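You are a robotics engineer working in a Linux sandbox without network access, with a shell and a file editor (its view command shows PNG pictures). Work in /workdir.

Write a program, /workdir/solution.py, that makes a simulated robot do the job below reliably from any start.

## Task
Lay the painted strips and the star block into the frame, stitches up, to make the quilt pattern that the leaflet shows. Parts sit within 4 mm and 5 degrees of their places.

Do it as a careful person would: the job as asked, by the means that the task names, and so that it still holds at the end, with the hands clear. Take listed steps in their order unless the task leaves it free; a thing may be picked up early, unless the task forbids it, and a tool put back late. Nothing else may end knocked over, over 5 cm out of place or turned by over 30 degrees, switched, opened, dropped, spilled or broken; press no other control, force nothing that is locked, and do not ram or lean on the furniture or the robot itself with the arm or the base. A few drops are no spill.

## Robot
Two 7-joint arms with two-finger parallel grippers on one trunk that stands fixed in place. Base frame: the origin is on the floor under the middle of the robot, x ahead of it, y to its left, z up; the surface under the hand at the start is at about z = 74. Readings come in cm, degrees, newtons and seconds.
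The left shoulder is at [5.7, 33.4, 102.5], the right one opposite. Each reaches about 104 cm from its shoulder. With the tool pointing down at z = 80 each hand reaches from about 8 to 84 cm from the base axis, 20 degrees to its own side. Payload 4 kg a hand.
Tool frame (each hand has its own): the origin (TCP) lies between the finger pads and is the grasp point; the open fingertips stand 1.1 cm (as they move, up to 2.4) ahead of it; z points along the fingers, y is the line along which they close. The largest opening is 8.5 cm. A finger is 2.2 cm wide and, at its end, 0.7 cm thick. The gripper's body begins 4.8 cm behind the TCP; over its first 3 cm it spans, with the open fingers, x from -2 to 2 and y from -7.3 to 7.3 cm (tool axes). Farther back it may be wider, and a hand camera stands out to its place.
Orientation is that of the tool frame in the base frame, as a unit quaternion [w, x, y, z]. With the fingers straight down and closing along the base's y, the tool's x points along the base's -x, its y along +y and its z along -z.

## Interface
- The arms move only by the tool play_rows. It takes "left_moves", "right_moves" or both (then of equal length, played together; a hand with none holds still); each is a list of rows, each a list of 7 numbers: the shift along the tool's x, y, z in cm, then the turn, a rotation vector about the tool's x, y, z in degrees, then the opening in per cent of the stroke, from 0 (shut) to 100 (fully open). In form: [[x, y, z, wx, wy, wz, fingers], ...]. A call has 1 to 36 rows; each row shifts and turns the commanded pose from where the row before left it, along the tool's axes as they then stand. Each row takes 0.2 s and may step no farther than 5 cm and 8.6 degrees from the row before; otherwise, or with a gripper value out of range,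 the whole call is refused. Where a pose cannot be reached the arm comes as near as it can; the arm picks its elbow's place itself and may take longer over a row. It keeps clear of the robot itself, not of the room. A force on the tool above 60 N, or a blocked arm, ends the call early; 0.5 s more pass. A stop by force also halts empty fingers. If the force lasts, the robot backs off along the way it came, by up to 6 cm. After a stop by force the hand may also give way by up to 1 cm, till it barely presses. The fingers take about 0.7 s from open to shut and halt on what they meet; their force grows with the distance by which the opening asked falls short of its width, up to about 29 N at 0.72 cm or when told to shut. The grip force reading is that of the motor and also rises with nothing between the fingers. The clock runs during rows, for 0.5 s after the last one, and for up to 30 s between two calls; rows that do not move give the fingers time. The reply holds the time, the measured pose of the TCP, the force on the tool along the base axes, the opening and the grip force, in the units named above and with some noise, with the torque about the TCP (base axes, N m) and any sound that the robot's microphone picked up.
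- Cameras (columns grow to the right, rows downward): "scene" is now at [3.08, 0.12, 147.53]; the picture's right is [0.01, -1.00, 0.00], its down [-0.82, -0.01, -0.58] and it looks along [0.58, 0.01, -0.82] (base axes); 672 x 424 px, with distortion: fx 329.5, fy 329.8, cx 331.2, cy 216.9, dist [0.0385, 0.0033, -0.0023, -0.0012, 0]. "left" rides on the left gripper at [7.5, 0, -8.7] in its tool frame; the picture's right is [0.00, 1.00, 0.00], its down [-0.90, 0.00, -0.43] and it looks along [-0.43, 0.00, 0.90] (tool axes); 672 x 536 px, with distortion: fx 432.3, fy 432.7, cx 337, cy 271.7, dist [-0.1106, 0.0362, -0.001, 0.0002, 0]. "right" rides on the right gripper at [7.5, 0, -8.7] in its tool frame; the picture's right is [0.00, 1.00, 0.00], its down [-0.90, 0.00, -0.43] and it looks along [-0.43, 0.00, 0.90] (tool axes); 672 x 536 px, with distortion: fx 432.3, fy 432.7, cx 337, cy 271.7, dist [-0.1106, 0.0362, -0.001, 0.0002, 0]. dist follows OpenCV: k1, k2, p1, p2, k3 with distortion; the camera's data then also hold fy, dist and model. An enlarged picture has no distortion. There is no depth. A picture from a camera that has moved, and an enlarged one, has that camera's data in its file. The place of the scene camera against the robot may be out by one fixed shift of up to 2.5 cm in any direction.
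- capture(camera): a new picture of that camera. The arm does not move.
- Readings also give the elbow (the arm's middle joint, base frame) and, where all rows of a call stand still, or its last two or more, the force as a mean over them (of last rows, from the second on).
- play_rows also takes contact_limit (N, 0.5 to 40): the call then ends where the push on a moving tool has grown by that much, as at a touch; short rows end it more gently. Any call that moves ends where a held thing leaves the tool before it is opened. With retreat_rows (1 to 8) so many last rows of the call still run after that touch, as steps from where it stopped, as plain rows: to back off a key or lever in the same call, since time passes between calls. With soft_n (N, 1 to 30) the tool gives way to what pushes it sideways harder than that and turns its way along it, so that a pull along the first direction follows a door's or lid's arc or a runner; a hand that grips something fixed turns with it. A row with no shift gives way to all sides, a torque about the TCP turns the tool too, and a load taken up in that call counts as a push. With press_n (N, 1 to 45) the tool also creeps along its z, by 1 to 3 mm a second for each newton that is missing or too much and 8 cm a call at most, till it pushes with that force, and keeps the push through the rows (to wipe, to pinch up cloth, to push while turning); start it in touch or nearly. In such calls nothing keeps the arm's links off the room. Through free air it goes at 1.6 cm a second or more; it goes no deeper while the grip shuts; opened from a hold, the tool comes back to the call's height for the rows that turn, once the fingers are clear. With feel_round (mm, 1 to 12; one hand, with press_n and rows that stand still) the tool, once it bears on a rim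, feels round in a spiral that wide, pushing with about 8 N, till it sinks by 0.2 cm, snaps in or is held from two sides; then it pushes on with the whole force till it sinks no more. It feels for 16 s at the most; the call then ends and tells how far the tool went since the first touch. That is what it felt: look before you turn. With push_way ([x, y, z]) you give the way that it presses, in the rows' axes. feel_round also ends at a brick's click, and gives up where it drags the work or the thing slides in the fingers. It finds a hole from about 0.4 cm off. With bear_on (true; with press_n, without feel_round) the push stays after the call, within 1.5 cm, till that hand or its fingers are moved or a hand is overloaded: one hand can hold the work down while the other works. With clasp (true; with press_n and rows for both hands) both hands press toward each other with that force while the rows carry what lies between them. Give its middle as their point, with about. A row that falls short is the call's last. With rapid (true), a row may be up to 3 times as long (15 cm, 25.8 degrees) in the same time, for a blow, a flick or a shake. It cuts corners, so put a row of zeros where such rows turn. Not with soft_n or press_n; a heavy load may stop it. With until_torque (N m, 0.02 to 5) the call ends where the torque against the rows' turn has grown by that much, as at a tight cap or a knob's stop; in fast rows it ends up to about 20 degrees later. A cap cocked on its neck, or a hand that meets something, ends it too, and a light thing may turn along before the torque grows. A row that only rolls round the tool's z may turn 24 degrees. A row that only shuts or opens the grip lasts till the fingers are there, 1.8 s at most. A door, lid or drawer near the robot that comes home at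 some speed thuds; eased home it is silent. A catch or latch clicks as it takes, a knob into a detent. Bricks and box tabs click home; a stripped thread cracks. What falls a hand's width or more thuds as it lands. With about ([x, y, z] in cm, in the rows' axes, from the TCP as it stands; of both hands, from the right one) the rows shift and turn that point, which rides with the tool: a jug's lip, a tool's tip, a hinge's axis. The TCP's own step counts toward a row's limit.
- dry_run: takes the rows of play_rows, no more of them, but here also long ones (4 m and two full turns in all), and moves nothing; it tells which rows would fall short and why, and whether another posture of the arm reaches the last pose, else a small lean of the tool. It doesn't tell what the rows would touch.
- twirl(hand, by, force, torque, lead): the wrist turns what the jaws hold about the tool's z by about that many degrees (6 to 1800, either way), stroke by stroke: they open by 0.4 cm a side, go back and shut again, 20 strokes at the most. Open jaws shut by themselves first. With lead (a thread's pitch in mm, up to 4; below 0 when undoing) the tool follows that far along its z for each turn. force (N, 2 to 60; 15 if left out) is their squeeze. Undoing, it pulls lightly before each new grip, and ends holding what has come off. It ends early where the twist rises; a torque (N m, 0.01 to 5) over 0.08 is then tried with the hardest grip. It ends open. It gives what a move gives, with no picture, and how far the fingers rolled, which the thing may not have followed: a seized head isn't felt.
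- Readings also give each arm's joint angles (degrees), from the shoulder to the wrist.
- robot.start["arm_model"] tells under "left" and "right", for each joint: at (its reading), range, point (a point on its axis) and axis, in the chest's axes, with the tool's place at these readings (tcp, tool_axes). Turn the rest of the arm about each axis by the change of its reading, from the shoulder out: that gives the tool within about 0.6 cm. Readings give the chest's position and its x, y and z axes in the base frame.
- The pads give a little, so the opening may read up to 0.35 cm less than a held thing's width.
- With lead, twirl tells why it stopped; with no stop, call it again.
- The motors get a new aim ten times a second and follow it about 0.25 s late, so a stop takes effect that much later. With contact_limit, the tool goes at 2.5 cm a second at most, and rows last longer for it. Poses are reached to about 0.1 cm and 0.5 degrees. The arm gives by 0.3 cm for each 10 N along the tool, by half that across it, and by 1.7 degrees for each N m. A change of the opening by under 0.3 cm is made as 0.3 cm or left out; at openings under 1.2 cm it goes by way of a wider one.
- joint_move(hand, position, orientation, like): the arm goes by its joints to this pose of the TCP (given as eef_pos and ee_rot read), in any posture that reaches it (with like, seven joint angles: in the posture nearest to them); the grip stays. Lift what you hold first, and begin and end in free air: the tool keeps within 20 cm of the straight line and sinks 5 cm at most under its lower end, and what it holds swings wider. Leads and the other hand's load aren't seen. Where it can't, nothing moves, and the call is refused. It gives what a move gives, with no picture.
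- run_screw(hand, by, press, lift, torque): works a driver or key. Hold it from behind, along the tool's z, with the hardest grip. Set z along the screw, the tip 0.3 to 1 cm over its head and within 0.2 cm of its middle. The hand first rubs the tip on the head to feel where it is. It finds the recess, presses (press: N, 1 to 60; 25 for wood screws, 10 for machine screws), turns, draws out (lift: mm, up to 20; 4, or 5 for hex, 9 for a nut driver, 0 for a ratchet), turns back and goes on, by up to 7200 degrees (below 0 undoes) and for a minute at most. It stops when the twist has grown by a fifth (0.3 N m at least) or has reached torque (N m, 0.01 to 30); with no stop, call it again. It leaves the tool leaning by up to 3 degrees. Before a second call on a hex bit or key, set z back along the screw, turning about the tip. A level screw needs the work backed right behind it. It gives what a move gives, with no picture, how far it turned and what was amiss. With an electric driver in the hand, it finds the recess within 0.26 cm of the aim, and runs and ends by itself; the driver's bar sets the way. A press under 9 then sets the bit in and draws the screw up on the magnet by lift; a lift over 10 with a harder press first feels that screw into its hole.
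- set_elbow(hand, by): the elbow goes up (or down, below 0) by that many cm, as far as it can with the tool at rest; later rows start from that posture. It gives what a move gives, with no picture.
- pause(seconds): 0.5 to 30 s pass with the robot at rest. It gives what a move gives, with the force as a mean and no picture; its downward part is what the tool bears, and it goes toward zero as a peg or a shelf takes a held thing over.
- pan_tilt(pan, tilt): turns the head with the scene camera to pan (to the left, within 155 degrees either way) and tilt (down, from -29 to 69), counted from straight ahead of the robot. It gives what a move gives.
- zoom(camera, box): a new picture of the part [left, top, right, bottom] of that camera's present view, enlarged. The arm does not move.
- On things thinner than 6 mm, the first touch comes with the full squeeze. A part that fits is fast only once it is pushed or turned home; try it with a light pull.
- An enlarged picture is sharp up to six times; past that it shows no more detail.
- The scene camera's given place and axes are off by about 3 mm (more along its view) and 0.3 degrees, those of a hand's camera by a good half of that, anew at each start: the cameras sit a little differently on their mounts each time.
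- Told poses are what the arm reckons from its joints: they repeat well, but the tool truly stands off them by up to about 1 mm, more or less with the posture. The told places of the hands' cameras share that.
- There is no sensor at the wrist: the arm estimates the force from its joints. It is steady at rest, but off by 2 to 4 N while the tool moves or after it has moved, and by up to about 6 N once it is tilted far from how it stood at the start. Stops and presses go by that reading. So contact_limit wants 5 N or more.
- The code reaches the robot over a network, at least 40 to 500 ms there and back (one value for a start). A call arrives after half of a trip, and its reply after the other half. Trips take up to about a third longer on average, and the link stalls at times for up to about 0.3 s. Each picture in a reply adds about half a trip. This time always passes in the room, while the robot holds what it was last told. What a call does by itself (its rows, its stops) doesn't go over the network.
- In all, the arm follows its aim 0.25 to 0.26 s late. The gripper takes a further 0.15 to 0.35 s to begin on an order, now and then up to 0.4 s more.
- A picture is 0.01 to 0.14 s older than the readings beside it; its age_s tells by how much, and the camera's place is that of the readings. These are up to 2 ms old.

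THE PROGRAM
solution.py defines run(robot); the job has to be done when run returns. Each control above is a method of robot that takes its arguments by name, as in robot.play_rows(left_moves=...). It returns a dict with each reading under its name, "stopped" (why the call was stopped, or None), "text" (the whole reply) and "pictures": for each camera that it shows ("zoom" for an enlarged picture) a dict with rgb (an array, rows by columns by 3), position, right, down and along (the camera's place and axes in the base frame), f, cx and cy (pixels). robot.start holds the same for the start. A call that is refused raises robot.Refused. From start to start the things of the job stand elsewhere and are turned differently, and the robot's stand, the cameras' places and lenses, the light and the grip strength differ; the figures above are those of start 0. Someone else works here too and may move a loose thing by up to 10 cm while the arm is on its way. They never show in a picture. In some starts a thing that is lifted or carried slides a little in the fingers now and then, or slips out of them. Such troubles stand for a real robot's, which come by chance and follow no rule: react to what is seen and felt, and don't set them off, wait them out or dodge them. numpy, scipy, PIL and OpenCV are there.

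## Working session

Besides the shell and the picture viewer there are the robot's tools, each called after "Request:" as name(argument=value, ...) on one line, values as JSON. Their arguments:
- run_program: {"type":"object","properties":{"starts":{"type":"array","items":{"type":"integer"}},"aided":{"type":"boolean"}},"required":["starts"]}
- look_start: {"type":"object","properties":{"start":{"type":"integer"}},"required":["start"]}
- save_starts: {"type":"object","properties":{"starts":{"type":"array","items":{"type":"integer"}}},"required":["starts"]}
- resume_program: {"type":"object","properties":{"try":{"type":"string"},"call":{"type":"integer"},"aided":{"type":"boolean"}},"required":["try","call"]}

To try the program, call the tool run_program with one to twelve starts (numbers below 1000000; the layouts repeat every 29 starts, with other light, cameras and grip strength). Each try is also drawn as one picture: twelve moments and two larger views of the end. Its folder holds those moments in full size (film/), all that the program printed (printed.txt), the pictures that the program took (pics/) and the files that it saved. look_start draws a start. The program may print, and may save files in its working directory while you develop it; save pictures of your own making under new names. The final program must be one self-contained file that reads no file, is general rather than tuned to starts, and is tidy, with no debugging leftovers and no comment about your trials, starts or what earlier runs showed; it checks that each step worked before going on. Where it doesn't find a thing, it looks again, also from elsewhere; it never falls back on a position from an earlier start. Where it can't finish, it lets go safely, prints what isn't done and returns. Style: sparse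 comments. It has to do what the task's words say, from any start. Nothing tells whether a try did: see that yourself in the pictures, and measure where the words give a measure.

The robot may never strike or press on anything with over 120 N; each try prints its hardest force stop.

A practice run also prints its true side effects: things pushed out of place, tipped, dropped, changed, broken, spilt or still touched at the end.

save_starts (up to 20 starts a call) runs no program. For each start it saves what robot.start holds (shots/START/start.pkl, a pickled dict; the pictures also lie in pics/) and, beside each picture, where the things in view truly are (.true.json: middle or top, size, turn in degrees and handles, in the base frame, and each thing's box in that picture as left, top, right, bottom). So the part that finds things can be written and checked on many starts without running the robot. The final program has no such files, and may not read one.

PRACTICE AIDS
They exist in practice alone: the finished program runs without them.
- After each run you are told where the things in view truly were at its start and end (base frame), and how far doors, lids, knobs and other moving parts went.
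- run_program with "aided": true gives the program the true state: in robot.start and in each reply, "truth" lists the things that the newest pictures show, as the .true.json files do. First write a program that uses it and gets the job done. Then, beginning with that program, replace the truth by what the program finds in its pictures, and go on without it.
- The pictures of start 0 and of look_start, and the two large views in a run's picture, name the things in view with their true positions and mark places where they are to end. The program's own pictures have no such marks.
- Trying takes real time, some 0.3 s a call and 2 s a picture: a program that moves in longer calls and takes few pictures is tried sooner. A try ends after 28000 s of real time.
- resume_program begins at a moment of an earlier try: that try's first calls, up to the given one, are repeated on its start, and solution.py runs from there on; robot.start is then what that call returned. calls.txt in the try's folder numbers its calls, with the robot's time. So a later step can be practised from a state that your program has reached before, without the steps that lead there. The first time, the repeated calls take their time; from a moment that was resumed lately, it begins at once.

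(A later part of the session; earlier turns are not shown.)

```bash
cd /workdir && ls && ls dev src runs && wc -l src/*.py && cat dev/mk.sh dev/build.sh dev/res.sh && cat dev/x_log.py
```

```text
dev
pics
runs
shots
solution.py
src
start0
dev:
ba.py
build.sh
col.py
core.py
dev_mont.py
ed.py
fake.py
frames.pkl
kin.py
m1.py
mk.sh
plib.py
q.py
res.sh
show.py
sv.py
t_c.py
t_cast.py
t_conf.py
t_fix.py
t_kin.py
t_kin2.py
t_loc.py
t_plan.py
t_seam.py
t_seam2.py
t_sur.py
t_tr.py
t_w.py
util.py
x_elb.py
x_geo.py
x_ins.py
x_log.py
x_probe.py

runs:
003_start0
004_start0
005_start0
006_start0
007_start0
007_start1
007_start12
007_start18
007_start21
007_start24
007_start5
007_start7
008_start0
009_start0
010_start0
011_start0
012_start30
012_start41
012_start47
013_start0
014_start63
014_start65
014_start66
014_start68
014_start70
014_start71
014_start76
014_start78
014_start82
014_start84

src:
a_geometry.py
b_vision.py
c_locate.py
d_arm.py
e_bench.py
f_plan.py
g_job.py
  161 src/a_geometry.py
  358 src/b_vision.py
  166 src/c_locate.py
  178 src/d_arm.py
  143 src/e_bench.py
  175 src/f_plan.py
  457 src/g_job.py
 1638 total
#!/bin/bash
cd /workdir; dev/build.sh; cat dev/core.py $1 > solution.py; python3 -m pyflakes solution.py 2>/dev/null | head; python3 -c "import ast;ast.parse(open('solution.py').read())"
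#!/bin/bash
cd /workdir; cat src/[a-z]_*.py > dev/core.py
#!/bin/bash
# res.sh RUNDIR CALL : build solution.py that resumes from that state
cd /workdir; dev/mk.sh dev/x_log.py; sed -i "s/^RESUME=None/RESUME=('$1',$2)/" solution.py


# ---- development harness ----
import time, traceback, pickle, io, sys, os
RESUME=None
MOVES=[]
LOG=open('log.txt','w',buffering=1); T0=time.time(); STATE={'n':0,'view':None,'t':0,'like':None,'fit':(None,None),'mark':None}
def log(*a): print('%4d %5.0f'%(STATE['n'],STATE['t']),*a,file=LOG)
_print=print
def fmt(x):
    if isinstance(x,np.ndarray): return (str(np.r_[x[:3,3],Rotation.from_matrix(x[:3,:3]).as_euler('xyz',degrees=True)].round(2)) if x.shape==(4,4) else str(x.round(2)))
    if isinstance(x,Part): return x.name
    if isinstance(x,Arm): return x.hand
    if isinstance(x,Grasp): return 'G'+fmt(x.tool)
    if isinstance(x,View): return 'V%d'%x.n
    if isinstance(x,(float,np.floating)): return '%.2f'%x
    if isinstance(x,(list,tuple)): return '('+', '.join(fmt(y) for y in x[:6])+')'
    return str(x)[:60]
np.set_printoptions(suppress=True,linewidth=200)
class Spy:
    def __init__(s,r): s.r=r; s.start=r.start; s.Refused=r.Refused
    def __getattr__(s,k):
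        def f(**kw):
            rep=getattr(s.r,k)(**kw); STATE['n']+=1; STATE['t']=rep.get('time_s',STATE['t']); STATE['rep']=rep
            STATE['stop']=rep.get('stopped')
            if 'left_elbow' in rep: MOVES.append((STATE['n'],k,{a:np.array(b,'f4') for a,b in kw.items() if a.endswith('moves')},rep['left_joint angles'],rep['right_joint angles']))
            if k=='joint_move': log('   UNWIND',kw['hand'])
            if rep.get('stopped') and kw.get('contact_limit')!=6: log('   STOP',rep['stopped'][:90],rep.get('left_wrist_force'),rep.get('right_wrist_force'))
            if k=='play_rows':
                for line in rep['text'].split('\n'):
                    if 'sound' in line or 'heard' in line: log('   SOUND',line[:150])
            return rep
        return f
_look=Arm.look
def look(self,*a,**k):
    v=_look(self,*a,**k); v.n=STATE['n']; STATE['view']=v; VIEWS[v.n]=(self.hand,self.cast,self.mount,self.pose,self.gap)
    return v
VIEWS={}; SNAPS=[]; Arm.look=look
def snap(job,tag,views):
    b=job.bench; held={a.part.name:a.pose@a.hold for a in job.arms.values() if a.part}
    SNAPS.append(dict(tag=tag,n=STATE['n'],views=[v.n for v in views],frame=b.frame,parts={p.name:held.get(p.name,p.pose) for p in b.parts},laid=[p.name for p in b.laid],held=list(held)))
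def spy(owner,name,after=None,enter=False,before=None):
    old=getattr(owner,name) if owner else globals()[name]
    def f(*a,**k):
        args=a[1:] if owner else a
        if before: before(*a,**k)
        if enter: log(name,*map(fmt,args))
        r=old(*a,**k)
        if after: after(r,*a,**k)
        return r
    setattr(owner,name,f) if owner else globals().__setitem__(name,f)
def save_state(j,*a):
    b=j.bench; box=lambda x:(2*x.half,x.pose)
    STATE.setdefault('states',{})[STATE['n']]=dict(frame=b.frame,board=box(b.board),standing=[box(x) for x in b.standing],poses=[p.pose for p in b.parts],laid=[b.parts.index(p) for p in b.laid],
        seen={b.parts.index(p):v for p,v in j.last_seen.items()},arms={h:{k:v for k,v in vars(a).items() if k not in('robot','part')} for h,a in j.arms.items()})
    dump()
def dump(): pickle.dump((VIEWS,SNAPS,STATE.get('states')),open('dbg.pkl','wb')); pickle.dump(MOVES,open('moves.pkl','wb'))
spy(Job,'advance',enter=True,before=save_state)
for n in ('hunt','survey_again','set_down','set_aside','hand_over','tip_up','pick','recover'): spy(Job,n,enter=True)
spy(Job,'measure_frame',lambda r,j,arm,f:log('frame',arm.hand,fmt(r[0]),twist(np.eye(4),arm.mount).round(2)))
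def after_survey(r,j):
    log('standing',[(b.pose[:3,3].round().tolist(),b.half.round().tolist()) for b in j.bench.standing],'missing',[p.name for p in j.bench.parts if p.pose is None])
spy(Job,'survey',after_survey)
spy(Job,'inspect',lambda r,j,p:(log('  inspected',fmt(p.pose),STATE.get('judge')),snap(j,'inspect',STATE['round'])))
spy(Job,'look_round',lambda r,*a:STATE.__setitem__('round',r))
spy(None,'judge',lambda r,*a:STATE.__setitem__('judge',(float(round(r[0],2)),bool(r[2]))))
spy(None,'likeness',lambda r,*a:STATE.__setitem__('like',round(r,2)))
spy(None,'mark_strength',lambda r,*a:STATE.__setitem__('mark',r and round(r,2)))
spy(None,'fit_pose',lambda r,*a,**k:STATE.__setitem__('fit',(round(r[1],2),twist(a[2],r[0]).round(2))))
spy(Job,'close_on',lambda r,j,arm,p,g,*a:log('  closed gap',arm.gap,'fit',*STATE['fit'],STATE['like'],'hold',fmt(arm.hold)))
_fol=Seam.follow
def follow(s,view,hold,*a):
    r=_fol(s,view,hold,*a); log('  hold %.2f'%r[1],'' if np.allclose(hold,r[0]) else 'MOVED '+str((r[0]-hold)[[0,2],3].round(2))+' %.1f'%twist(hold,r[0])[4],'F',STATE['force']); return r
Seam.follow=follow
spy(Job,'check_hold',lambda r,j,*a:snap(j,'hold',[STATE['view']]))
_read=Arm.read
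def read(self,rep): _read(self,rep); STATE['force']=rep[self.hand+'_wrist_force']
Arm.read=read
def rel(arm): return twist(STATE['slot'],arm.pose@arm.hold).round(2)
spy(Job,'enter',lambda r,j,arm,seam,slot,rise,entry,ways:log('  entered',r,rel(arm),'rise %.2f top %.2f'%(rise,arm.part.at(arm.pose@arm.hold).corners()[::2,2].max()-j.bench.floor)),before=lambda j,arm,seam,slot,*a:STATE.__setitem__('slot',slot))
spy(Arm,'slide',lambda r,arm,way,d:log('  slid',(STATE['slot'][:3,:3].T@way).round()[:2],STATE['from'][:3],'->',rel(arm),'stop' if STATE['stop'] else 'free','F',STATE['force']),before=lambda arm,*a:STATE.__setitem__('from',rel(arm)))
_mis=Bench.misfit
def misfit(b,p,pose): r=_mis(b,p,pose); STATE['mis']=(r,twist(b.slot(p),pose)[:3].round(2)); STATE['mark']=None; return r
Bench.misfit=misfit
def after_confirm(r,b,p,views):
    if not r or p not in b.laid or p is b.parts[-1] or len(b.laid)==16: log('  confirm',r,p.name,STATE['mis'][0][2:].round(2),STATE['mis'][1],'fit',STATE['fit'][0],'mark',STATE['mark'])
    STATE.setdefault('conf',[]).append((STATE['n'],p.name,bool(r),*map(float,STATE['mis'][0]),float(STATE['fit'][0]),STATE['mark']))
    if p not in b.laid: snap(STATE['job'],'review',views)
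spy(Bench,'confirm',after_confirm)
_run=run
_init=Job.__init__
def init(self,robot):
    STATE['job']=self
    if not RESUME: return _init(self,robot)
    s=pickle.load(open('/workdir/runs/%s/dbg.pkl'%RESUME[0],'rb'))[2][RESUME[1]]; STATE['n']=RESUME[1]
    self.robot,self.rng,self.arms=robot,np.random.default_rng(0),{}
    for h in HANDS:
        a=self.arms[h]=Arm.__new__(Arm); vars(a).update(s['arms'][h],robot=robot,part=None); a.elbow=getattr(a,'elbow',raised_elbow(h,a.pose))
    b=self.bench=Bench(s['frame'],Box(*s['board']),[Box(*x) for x in s['standing']],self.rng)
    for p,pose in zip(b.parts,s['poses']): p.pose=pose
    b.laid=[b.parts[i] for i in s['laid']]; self.last_seen={b.parts[i]:v for i,v in s['seen'].items()}
    Job.survey=lambda self:None
Job.__init__=init
def print(*a,**k):
    if 'file' in k: _print(*a,**k)
    else: log('!!',*a); STATE.setdefault('said',[]).append(' '.join(map(str,a))[:60])
def run(robot):
    try: _run(Spy(robot))
    except Exception: log(traceback.format_exc()); _print(traceback.format_exc()[-500:])
    b=STATE['job'].bench
    _print('laid',len(b.laid) if b else None,'real %.0f cpu %.0f'%(time.time()-T0,time.process_time()),[x.replace('Setback: ','') for x in STATE.get('said',[])[:5]])
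    dump(); pickle.dump(STATE.get('conf'),open('conf.pkl','wb'))
```

```bash
cd /workdir && cat src/a_*.py src/b_*.py
```

```text
"""Lays the wooden quilt block into its frame. Lengths are in cm, angles in degrees, poses are 4 x 4 matrices."""
import functools
import itertools

import cv2
import numpy as np
from scipy.spatial.transform import Rotation

UP = np.array([0.0, 0.0, 1.0])
HANDS = ("left", "right")
SIDE = {"left": 1, "right": -1}

CELL = 1.8
PLAY = 0.04
FRAME_INNER, FRAME_OUTER, FRAME_PANEL, FRAME_RIM, FRAME_BASE = 9.04, 10.25, 8.96, 0.5, 0.9
BOARD, TABLE_GUESS, WORK_WIDTH = 0.9, 74.0, 132.0
LEAST_SCORE, MOST_STEPS = 0.55, 80
GRIP_DEPTH, ENTRY_GAP, APPROACH = 0.68, 0.35, 4.0

# Paints as log(red / green), log(blue / green) against neutral grey, with the spread of each.
PAINT = {
    "blue": (-0.15, 0.50, 0.12, 0.16), "yellow": (0.25, -1.40, 0.09, 0.38), "green": (-0.62, -0.36, 0.20, 0.13),
    "cream": (0.06, -0.25, 0.04, 0.06), "teal": (-0.84, 0.02, 0.25, 0.13), "orange": (0.62, -1.20, 0.11, 0.33),
    "brown": (0.56, -0.38, 0.13, 0.16), "white": (0.00, -0.04, 0.06, 0.06), "red": (1.20, -0.35, 0.25, 0.25),
}
BRIGHTNESS = {"brown": (-1.6, 0.15), "cream": (-0.25, 1.0), "white": (-0.2, 1.0)}
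PALE = ("cream", "white")
WOOD = (0.17, -0.32, 0.07, 0.09)


class Trouble(Exception):
    """A step did not work out."""


def unit(v):
    return v / np.linalg.norm(v, axis=-1, keepdims=True)


def wrap(angle, period=360.0):
    return (angle + period / 2) % period - period / 2


def rigid(position=(0, 0, 0), rotation=None):
    pose = np.eye(4)
    pose[:3, 3] = position
    if rotation is not None:
        pose[:3, :3] = rotation
    return pose


def spin(x=0.0, y=0.0, z=0.0):
    return rigid(rotation=Rotation.from_rotvec([x, y, z], degrees=True).as_matrix())


def inverse(pose):
    return rigid(-pose[:3, :3].T @ pose[:3, 3], pose[:3, :3].T)


def carry(pose, points):
    return np.asarray(points, float) @ pose[:3, :3].T + pose[:3, 3]


def shifted(pose, by):
    return rigid(by) @ pose


def twist(start, end):
    """Shift and rotation vector from one pose to another, in the axes of the first."""
    step = inverse(start) @ end
    return np.r_[step[:3, 3], Rotation.from_matrix(step[:3, :3]).as_rotvec(degrees=True)]


def stepped(pose, step):
    return pose @ rigid(step[:3]) @ spin(*step[3:])


def as_step_of(mover, pose):
    """The matrix that turns a small step of `mover` into the step of a pose that rides on it."""
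    ride = inverse(mover) @ pose
    return np.array([twist(ride, stepped(np.eye(4), step) @ ride) for step in np.eye(6) * 0.01]).T / 0.01


def levelled(pose):
    """The pose with its most upright axis made plumb."""
    axis = pose[:3, np.abs(pose[2, :3]).argmax()]
    turn = Rotation.align_vectors([UP], [axis * np.sign(axis[2])])[0]
    return rigid(pose[:3, 3], turn.as_matrix() @ pose[:3, :3])


def heading(vector):
    return np.degrees(np.arctan2(vector[1], vector[0]))


class Box:
    def __init__(self, size, pose=None):
        self.half = np.array(size, float) / 2
        self.pose = pose

    def at(self, pose):
        return Box(2 * self.half, pose)

    def corners(self):
        return carry(self.pose, np.array(list(itertools.product((-1, 1), repeat=3))) * self.half)

    def skin(self, spacing):
        axes = [np.linspace(-h, h, int(np.ceil(2 * h / spacing)) + 1) for h in self.half]
        grid = np.stack(np.meshgrid(*axes), -1).reshape(-1, 3)
        return carry(self.pose, grid[(np.abs(grid) > self.half - 1e-6).any(1)])

    def distance(self, points):
        over = np.abs(carry(inverse(self.pose), points)) - self.half
        return np.linalg.norm(np.maximum(over, 0), axis=-1) + np.minimum(over.max(-1), 0)

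    def hides(self, eye, points, margin=0.0):
        local = inverse(self.pose)
        origin = carry(local, eye)
        way = carry(local, points) - origin + 1e-9
        a, b = (-self.half - margin - origin) / way, (self.half + margin - origin) / way
        enter, leave = np.minimum(a, b).max(-1), np.maximum(a, b).min(-1)
        return (enter < leave) & (leave > 0) & (enter < 1)


class Part(Box):
    """A strip or the block: x runs along it and z leaves its stitched face."""

    def __init__(self, name, paint, cells, height):
        spans = (cells[1] - cells[0], cells[3] - cells[2])
        super().__init__((max(spans) * CELL - PLAY, min(spans) * CELL - PLAY, height))
        self.name, self.paint, self.cells = name, paint, cells
        self.square = spans[0] == spans[1]
        self.slack = FRAME_INNER - 5 * CELL + PLAY * (min(cells[0], cells[2], 10 - cells[1], 10 - cells[3]) + 0.5)

    def face_up(self):
        return self.pose[2, 2] > 0.7


def log_cabin():
    """The parts in the leaflet's order, with their cells as (left, right, bottom, top) on its 10 x 10 grid."""
    parts = []
    for ring, (dark, light) in enumerate((("blue", "yellow"), ("green", "cream"), ("teal", "orange"), ("brown", "white"))):
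        lo, hi, height = ring, 10 - ring, 1.3 + 0.7 * ring
        parts += [Part(f"long {dark} strip", dark, (lo, hi, lo, lo + 1), height),
                  Part(f"short {dark} strip", dark, (lo, lo + 1, lo + 1, hi), height),
                  Part(f"long {light} strip", light, (lo + 1, hi, hi - 1, hi), height),
                  Part(f"short {light} strip", light, (hi - 1, hi, lo + 1, hi - 1), height)]
    return parts + [Part("star block", "red", (4, 6, 4, 6), 4.1)]


def fingertip(gap):
    """How far the fingertips stand ahead of the TCP at this opening."""
    return 2.41 - 0.94 * (5.701 - np.sqrt(5.715 ** 2 - (gap / 2 - 0.5) ** 2))


def finger_boxes(gap):
    tip, boxes = fingertip(gap), []
    for side in (-1, 1):
        for width, inner, outer, front, back in ((2.2, 0, 0.7, 0, 3.8), (1.5, 0.6, 1.35, 0.85, 3.8), (2.8, 0, 1.6, 3.5, 4.6),
                                                 (2.8, 0, 3.3, 4.1, 5.4), (3.9, 0, 4.3, 5.2, 7.2)):
            middle = (0, side * (gap + inner + outer) / 2, tip - (front + back) / 2)
            boxes.append(Box((width, outer - inner, back - front), rigid(middle)))
    return boxes


def lookup(image, uv):
    flat = uv.reshape(-1, 2).astype(np.float32)
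    count = len(flat)
    padded = np.resize(flat, (count // 1024 + 1, 1024, 2))
    values = cv2.remap(image, padded, None, cv2.INTER_LINEAR, borderMode=cv2.BORDER_REPLICATE)
    return values.reshape(-1, *image.shape[2:])[:count].reshape(*uv.shape[:-1], *image.shape[2:])


def chroma(rgb):
    log = np.log(rgb + 8.0)
    return np.stack([log[..., 0] - log[..., 1], log[..., 2] - log[..., 1], log.max(-1)], -1)


def colour_cast(picture):
    """The tint of the largest near-neutral bright area, which is the table top."""
    tint = chroma(cv2.blur(picture["rgb"].astype(np.float32), (5, 5)))[::3, ::3].reshape(-1, 3)
    tint = tint[tint[:, 2] > np.median(tint[:, 2]) - 0.1]
    centre = np.array([0.05, -0.04])
    for radius in (0.18, 0.1, 0.05, 0.03):
        near = np.linalg.norm(tint[:, :2] - centre, axis=1) < radius
        if near.any():
            centre = np.median(tint[near, :2], axis=0)
    return centre


def resembles(tint, colour):
    a, b, spread_a, spread_b = colour
    far = ((tint[..., 0] - a) / spread_a) ** 2 + ((tint[..., 1] - b) / spread_b) ** 2
    return (1 / (1 + (far / 3) ** 3)).astype(np.float32)


def told_pose(picture):
    axes = np.stack([picture["right"], picture["down"], picture["along"]], 1)
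    return rigid(picture["position"], Rotation.from_matrix(axes).as_matrix())


class View:
    """A picture with its camera. `mount` corrects the told camera pose; `tool` and `gap` place the fingers in it."""

    def __init__(self, picture, cast, mount, tool=None, gap=None):
        self.told = told_pose(picture)
        self.pose, self.tool = self.told @ mount, tool
        self.focal = np.array([picture["f"], picture.get("fy", picture["f"])])
        self.centre = np.array([picture["cx"], picture["cy"]])
        self.lens = np.array(picture.get("dist", np.zeros(5)), float)
        self.rgb = picture["rgb"].astype(np.float32)
        self.smooth = cv2.GaussianBlur(self.rgb, (0, 0), 0.7)
        self.tint = chroma(self.smooth) - np.r_[cast, 0].astype(np.float32)
        self.free = np.zeros(self.rgb.shape[:2], np.float32)
        self.free[2:-2, 2:-2] = 1
        self.paints = {}
        if tool is not None:
            for box in finger_boxes(gap):
                self.blank(self.free, Box(2 * box.half + (0.2, 0.08, 0.1), tool @ box.pose))
        self.tint[..., 2] -= np.percentile(self.tint[..., 2][self.free > 0], 60)

    @property
    def eye(self):
        return self.pose[:3, 3]

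    def project(self, points):
        local = carry(inverse(self.pose), points)
        depth = np.maximum(local[..., 2], 0.05)
        x, y = local[..., 0] / depth, local[..., 1] / depth
        k1, k2, p1, p2, _ = self.lens
        r2 = np.minimum(x * x + y * y, 2.5)
        scale = 1 + k1 * r2 + k2 * r2 * r2
        bent = np.stack([x * scale + 2 * p1 * x * y + p2 * (r2 + 2 * x * x),
                         y * scale + 2 * p2 * x * y + p1 * (r2 + 2 * y * y)], -1)
        return np.clip(bent * self.focal + self.centre, -5000, 5000)

    def rays(self, uv):
        matrix = np.array([[self.focal[0], 0, self.centre[0]], [0, self.focal[1], self.centre[1]], [0, 0, 1]])
        flat = cv2.undistortPoints(np.asarray(uv, float).reshape(-1, 1, 2), matrix, self.lens).reshape(-1, 2)
        return unit(np.c_[flat, np.ones(len(flat))] @ self.pose[:3, :3].T)

    def blank(self, image, box):
        outline = cv2.convexHull(self.project(box.skin(2.0)).round().astype(np.int32))
        cv2.fillConvexPoly(image, outline, 0)

    def shows(self, points):
        return lookup(self.free, self.project(points)) > 0.99

    def paint(self, name):
        """How much each pixel looks like this paint, 0 to 1."""
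        if name not in self.paints:
            light = self.tint[..., 2]
            low, high = BRIGHTNESS.get(name, (-3.0, 3.0))
            like = resembles(self.tint, PAINT[name]) * np.clip(np.minimum(light - low, high - light) / 0.15 + 0.5, 0, 1)
            if name == "white":
                small = cv2.resize(np.where(self.free > 0, light, 1), None, fx=0.125, fy=0.125, interpolation=cv2.INTER_AREA)
                size = int(0.125 * self.focal[0] * 6.0 / max(self.eye[2] - TABLE_GUESS - 4, 8)) | 1
                around = cv2.morphologyEx(small, cv2.MORPH_OPEN, cv2.getStructuringElement(cv2.MORPH_ELLIPSE, (size, size)))
                like *= np.clip((light - cv2.resize(around, light.shape[::-1]) - 0.05) / 0.1, 0, 1)
            self.paints[name] = like.astype(np.float32)
        return self.paints[name]


class Edges:
    """Sample points on the edges of a box, each with the normals of the two faces that meet there."""

    def __init__(self, half, spacing, most):
        rows = []
        for k in range(3):
            i, j = (k + 1) % 3, (k + 2) % 3
            count = int(np.clip(round(2 * half[k] / spacing), 3, most))
            run = 2 * half[k] - 0.3
            for si, sj, step in itertools.product((-1, 1), (-1, 1), range(count)):
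                one, two, along = si * np.eye(3)[i], sj * np.eye(3)[j], np.eye(3)[k]
                point = one * half[i] + two * half[j] + along * run * ((step + 0.5) / count - 0.5)
                rows.append(np.r_[point, one, two, along * run / count, np.sqrt(2 * half[k]) / count])
        rows = np.array(rows)
        self.point, self.one, self.two, self.run, self.weight = rows[:, :3], rows[:, 3:6], rows[:, 6:9], rows[:, 9:12], rows[:, 12]

    def seen_from(self, eye):
        """How squarely each of the two faces is seen, and the direction across the edge from the first to the second."""
        sight = eye[..., None, :] - self.point
        one, two = (sight * self.one).sum(-1), (sight * self.two).sum(-1)
        norm = np.hypot(one, two)
        one, two = one / norm, two / norm
        return one, two, one[..., None] * self.two - two[..., None] * self.one


def agreement(part, edges, views, rotations, positions, blur):
    """For many poses at once: how well the outline and the paint of the part agree with the views, 0 to 1."""
    total, weight = np.zeros(len(positions)), np.full(len(positions), 1.0)
    for view in views:
        one, two, across = edges.seen_from(np.einsum("nji,nj->ni", rotations, view.eye - positions))
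        reach = max(blur, 1.6 * np.linalg.norm(view.eye - positions[0]) / view.focal[0])
        local = edges.point + np.stack([-across, across]) * reach
        uv = view.project(local @ rotations.transpose(0, 2, 1) + positions[:, None])
        colour, like = lookup(view.smooth, uv), lookup(view.paint(part.paint), uv)
        contrast = np.linalg.norm(colour[0] - colour[1], axis=-1) / (colour.mean((0, 3)) + 25)
        first, second = one > 0, two > 0
        counted = (first | second) * (lookup(view.free, uv).min(0) > 0.99) * edges.weight
        if part.paint in PALE:
            first, second = first & (rotations[:, 2] @ edges.one.T > 0.6), second & (rotations[:, 2] @ edges.two.T > 0.6)
        painted = np.where(first & second, like.mean(0), (like[0] - like[1]) * (1.0 * first - second))
        sharp = np.minimum(contrast / 0.3, 1)
        total += (counted * np.where(first | second, 0.6 * painted + 0.4 * sharp, 0.8 * sharp)).sum(1)
        weight += counted.sum(1)
    return total / weight


def search_pose(part, views, pose, spread, rng, rounds=6):
    """Random search round a pose; the spread is that of a step in the part's axes."""
    edges, first = Edges(part.half, 1.5, 6), np.array(spread, float) + 1e-6
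    mean, scale = np.zeros(6), first
    for blur in np.geomspace(0.45, 0.1, rounds):
        tries = mean + rng.standard_normal((110, 6)) * scale
        tries[0] = mean
        rotations = pose[:3, :3] @ Rotation.from_rotvec(tries[:, 3:], degrees=True).as_matrix()
        positions = carry(pose, tries[:, :3])
        score = agreement(part, edges, views, rotations, positions, blur) - 0.002 * ((tries / first) ** 2).sum(1)
        best = np.argsort(-score)[:10]
        mean, scale = tries[best[:5]].mean(0), 0.75 * tries[best].std(0) + 0.25 * scale
    return rigid(positions[best[0]], rotations[best[0]])


def trace(view, points, runs, across, reach, hidden=(), ridge=False):
    """Finds the edge (or line of stitches) near each short piece of line. Returns its offset, a weight and what is in view."""
    pixel = np.linalg.norm(points - view.eye, axis=1) / view.focal[0]
    span = max(reach, 2 * pixel.mean())
    flank = 0.2 if ridge else pixel.mean()
    steps = np.arange(-span - 2 * flank, span + 2 * flank, pixel.mean() / 2)
    lines = points[:, None] + runs[:, None] * np.linspace(-0.45, 0.45, 7)[:, None]
    uv = view.project(lines[:, :, None] + across[:, None, None] * steps[:, None])
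    seen = (lookup(view.free, view.project(lines)) > 0.99).all(1)
    for box in hidden:
        seen &= ~box.hides(view.eye, lines[:, ::3], 0.03).any(1)
    profile = lookup(view.smooth if pixel.mean() < 0.03 else view.rgb, uv).mean(1)
    usable = lookup(view.free, uv[:, 3]) > 0.99
    k = int(round(2 * flank / pixel.mean()))
    before, after = np.roll(profile, k, 1), np.roll(profile, -k, 1)
    if ridge:
        response = np.linalg.norm(profile - (before + after) / 2, axis=2) - 0.5 * np.linalg.norm(before - after, axis=2)
        response = cv2.GaussianBlur(response, (0, 0), max(0.1 / pixel.mean(), 1), sigmaY=0.01)
    else:
        response = np.linalg.norm(before - after, axis=2)
    strength = response / (profile.mean(2).mean(1, keepdims=True) + 25)
    peak = (response >= np.roll(response, 1, 1)) & (response >= np.roll(response, -1, 1)) & (np.abs(steps) <= span) & usable
    best = (peak * np.sqrt(np.clip(strength, 0, 0.6)) * np.exp(-0.7 * (steps / span) ** 2)).argmax(1)
    rows, near = np.arange(len(best))[:, None], np.clip(best[:, None] + np.arange(-3, 4), 0, len(steps) - 1)
    mass = np.maximum(response[rows, near] - 0.6 * response[rows, best[:, None]], 0) + 1e-9
    clear = np.clip((strength[rows[:, 0], best] - 0.05) / 0.15, 0, 1) * peak[rows[:, 0], best]
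    return (mass * steps[near]).sum(1) / mass.sum(1), clear * seen / pixel, seen


def outline_lines(part, stitched=True, top_only=False):
    """Returns a function that lists the lines of the part that an eye, in the part's axes, can see."""
    edges = Edges(part.half, 0.6, 14)
    length = 2 * part.half[0] - 0.2
    count = int(length / 0.9) if part.paint != "red" and stitched else 0
    seam = np.array([(length * ((i + 0.5) / count - 0.5), 0, part.half[2]) for i in range(count)]).reshape(-1, 3)

    def lines(eye):
        one, two, across = edges.seen_from(eye)
        depth = np.abs(np.stack([edges.two, edges.one]) @ part.half) * 2
        narrow = np.stack([one, two]) * depth < 0.12
        keep = ((one > 0) | (two > 0)) & ~((one > 0) & (two > 0) & narrow.any(0))
        if top_only:
            keep &= edges.point[:, 2] > part.half[2] - 1e-6
        rounding = 0.05 * (np.abs(one) + np.abs(two) - 1) * ((one > 0) * 1.0 - (two > 0))
        found = [((edges.point - across * rounding[:, None])[keep], edges.run[keep], across[keep], False)]
        if count and unit(eye - seam[count // 2])[2] > 0.35:
            runs = np.tile([length / count, 0, 0], (count, 1))
            found.append((seam, runs, unit(np.cross(eye - seam, runs)), True))
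        return found
    return lines


def frame_lines(eye):
    """The lines of the empty frame, whose origin is the middle of its floor."""
    points, runs = [], []
    for k in range(4):
        out, along = spin(z=90 * k)[:3, :2].T
        rims = [(FRAME_OUTER, FRAME_RIM)] if eye @ out < FRAME_OUTER - 0.3 else []
        rims.append((FRAME_PANEL, 0) if eye @ out < FRAME_INNER + 1 else (FRAME_INNER, FRAME_RIM))
        for half, z in rims:
            points += [out * half + along * t + UP * z for t in np.linspace(0.8 - half, half - 0.8, 16)]
            runs += [along] * 16
    points, runs = np.array(points), np.array(runs)
    return [(points, runs, unit(np.cross(eye - points, runs)), False)]


def constraints(view, lines, pose, reach, hidden=()):
    """Rows that tie a step of the pose to where its lines are found, the offsets, their weights and the count in view."""
    rotation, found, in_view = pose[:3, :3], [], 0
    for points, runs, across, ridge in lines(carry(inverse(pose), view.eye)):
        offset, weight, seen = trace(view, carry(pose, points), runs @ rotation.T, across @ rotation.T, reach, hidden, ridge)
        rows = np.c_[across, np.radians(np.cross(points, across)), offset, weight * (2 if ridge else 1)]
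        found.append(rows[weight > 0])
        in_view += seen.sum()
    found = np.vstack(found)
    return found[:, :6], found[:, 6], found[:, 7], in_view


def solve(rows, offset, weight, prior, spread, reach):
    """Robust least squares for a step that is drawn toward `prior` by its spread."""
    step, stiff = np.zeros(rows.shape[1]), 1 / np.asarray(spread, float) ** 2
    for width in np.geomspace(max(reach, 0.04), max(reach / 4, 0.03), 5):
        trust = weight ** 2 / (1 + ((offset - rows @ step) / width) ** 2) ** 2
        step = np.linalg.solve((rows.T * trust) @ rows + np.diag(stiff), (rows.T * trust) @ offset + stiff * prior)
    return step


def fit_pose(views, lines, pose, spread, reaches=(0.3, 0.15, 0.08), hidden=(), prior=None):
    """Fits a pose to the lines in the views. Returns it with the share of the lines that lie where they should."""
    prior = pose if prior is None else prior
    for reach in reaches:
        rows, offset, weight, counts = zip(*(constraints(view, lines, pose, reach, hidden) for view in views))
        rows, offset, weight = np.vstack(rows), np.concatenate(offset), np.concatenate(weight)
        step = solve(rows, offset, weight, twist(pose, prior), spread, reach)
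        pose = stepped(pose, step)
    pixel = np.mean([np.linalg.norm(view.eye - pose[:3, 3]) / view.focal[0] for view in views])
    good = (np.abs(offset - rows @ step) < 0.03 + pixel) & (weight * pixel > 0.2)
    return pose, good.sum() / (sum(counts) + 3)


def mark_strength(part, views, pose, normal, hidden=()):
    """How clearly the face with this normal shows stitches or the star; None if no view sees it."""
    axis, strengths = np.abs(normal).argmax(), []
    across = np.eye(3)[1 if axis != 1 else 2]
    for view in views:
        middle = normal * part.half
        if unit(carry(inverse(pose), view.eye) - middle) @ normal < 0.22:
            continue
        if part.paint == "red":
            along = np.cross(normal, across)
            points = carry(pose, [middle + a * along + b * across for a in (-0.3, 0, 0.3) for b in (-0.3, 0, 0.3)])
            value = 1.0 * (lookup(view.tint, view.project(points))[:, 0] < 0.6)
        else:
            along = np.arange(0.25 - part.half[0], part.half[0] - 0.25, 0.06)[:, None] * np.eye(3)[0]
            points = carry(pose, middle + along)
            sideways = np.linspace(-0.42, 0.42, 15)[:, None] * (pose[:3, :3] @ across)
            light = lookup(view.tint, view.project(points[:, None] + sideways))[..., 2]
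            light -= np.median(light[:, [0, 1, 2, -3, -2, -1]], axis=1, keepdims=True)
            dashes = light[:, 3:-3] * (-1 if part.paint in PALE + ("yellow", "orange") else 1)
            value = np.clip((dashes.max(1) - 0.07) / 0.08, 0, 1)
            value = 2.5 * np.abs(value - value[np.arange(len(value)) - 7])
        seen = view.shows(points)
        for box in hidden:
            seen &= ~box.hides(view.eye, points)
        if seen.mean() > 0.25:
            strengths.append(min(value[seen].mean(), 1.0))
    return max(strengths, default=None)


class Seam:
    """The pattern on the top of a held part, as the hand camera saw it when the fingers shut."""

    def __init__(self, part, view, hold):
        axis = np.abs(hold[0, :2]).argmax()
        along = np.arange(0.15 - part.half[axis], part.half[axis] - 0.15, 0.04)
        points = UP * part.half[2] + np.outer(along, np.eye(3)[axis])
        points = points[view.shows(carry(view.tool @ hold, points))]
        tracks, self.channel = ((-0.75, -0.5, -0.25, 0.25, 0.5, 0.75), 0) if part.square else ((-0.06, 0.06), 2)
        self.points = points + np.multiply.outer(tracks, np.eye(3)[1 - axis])[:, None]
        self.pattern = self.read(view, hold[None])[0]

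    def read(self, view, holds):
        poses = view.tool @ holds
        points = self.points @ poses[:, None, :3, :3].swapaxes(2, 3) + poses[:, None, None, :3, 3]
        tracks = lookup(view.tint, view.project(points))[..., self.channel].reshape(-1, points.shape[2])
        return unit((tracks - cv2.blur(tracks, (23, 1))).reshape(len(holds), -1) + 1e-6)

    def follow(self, view, hold, pad, rng):
        """The hold after any slide or swing between the pads, and how well the pattern then matches."""
        spread, best = np.array([0.08, 0.3, 2.0]), np.zeros(3)
        for count, scale in ((1, 0), (2500, 1.5), (200, 0.4), (200, 0.15), (200, 0.05)):
            tries = best + rng.standard_normal((count, 3)) * spread * scale * rng.choice((0.3, 1, (3 if scale > 1 else 1)), (count, 3))
            tries[0] = best
            holds = np.array([rigid(pad + (x, 0, z)) @ spin(y=pitch) @ rigid(-pad) @ hold for x, z, pitch in tries])
            match = self.read(view, holds) @ self.pattern
            k = (match - 0.04 * np.log1p((tries / spread) ** 2).sum(1)).argmax()
            best = tries[k]
            if count == 1 and match[k] > 0.85:
                break
        return holds[k], match[k]


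def plan_map(view, image, z, area, cell):
    """The image as seen from straight above, on the level z; rows run along x and columns along y."""
    x, y = np.meshgrid(np.arange(area[0], area[1], cell), np.arange(area[2], area[3], cell), indexing="ij")
    points = np.dstack([x, y, np.full_like(x, z)])
    return lookup(image, view.project(points)), points


def seeds(part, views, levels, area, known, count):
    """Places and headings where the views show a patch of the part's paint and size on one of these levels."""
    cell, layers, likes = 0.3, [], []
    for view in views:
        free = view.free.copy()
        for box in known:
            view.blank(free, box)
        layers.append(np.dstack([view.paint(part.paint) * free, free]))
    for z in levels:
        maps, points = zip(*(plan_map(view, layer, z, area, cell) for view, layer in zip(views, layers)))
        total = np.sum(maps, 0)
        likes.append(total[..., 0] / (total[..., 1] + 0.3))
    reach = int(part.half[0] / cell) + 7
    x, y = np.mgrid[-reach:reach + 1, -reach:reach + 1] * cell
    yaws, scores = np.arange(0, 180, 7.5 if part.half[0] > 4 else 15), []
    for yaw in np.radians(yaws):
        over = np.maximum(np.abs(x * np.cos(yaw) + y * np.sin(yaw)) - part.half[0],
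                          np.abs(y * np.cos(yaw) - x * np.sin(yaw)) - part.half[1])
        inside, ring = over < 0, (over > 0.7) & (over < 1.6)
        kernel = (inside / inside.sum() - 0.9 * ring / ring.sum()).astype(np.float32)
        scores.append(np.max([cv2.filter2D(like, -1, kernel, borderType=cv2.BORDER_CONSTANT) for like in likes], 0))
    best, turn, points, found = np.max(scores, 0), np.argmax(scores, 0), points[0], []
    least = max(0.12, 0.3 * best.max())
    while len(found) < count and best.max() > least:
        spot = np.unravel_index(best.argmax(), best.shape)
        found.append(rigid(points[spot]) @ spin(z=yaws[turn[spot]]))
        best[part.at(found[-1]).distance(points) < 1.0 + 0.15 * part.half[0]] = 0
    return found
```

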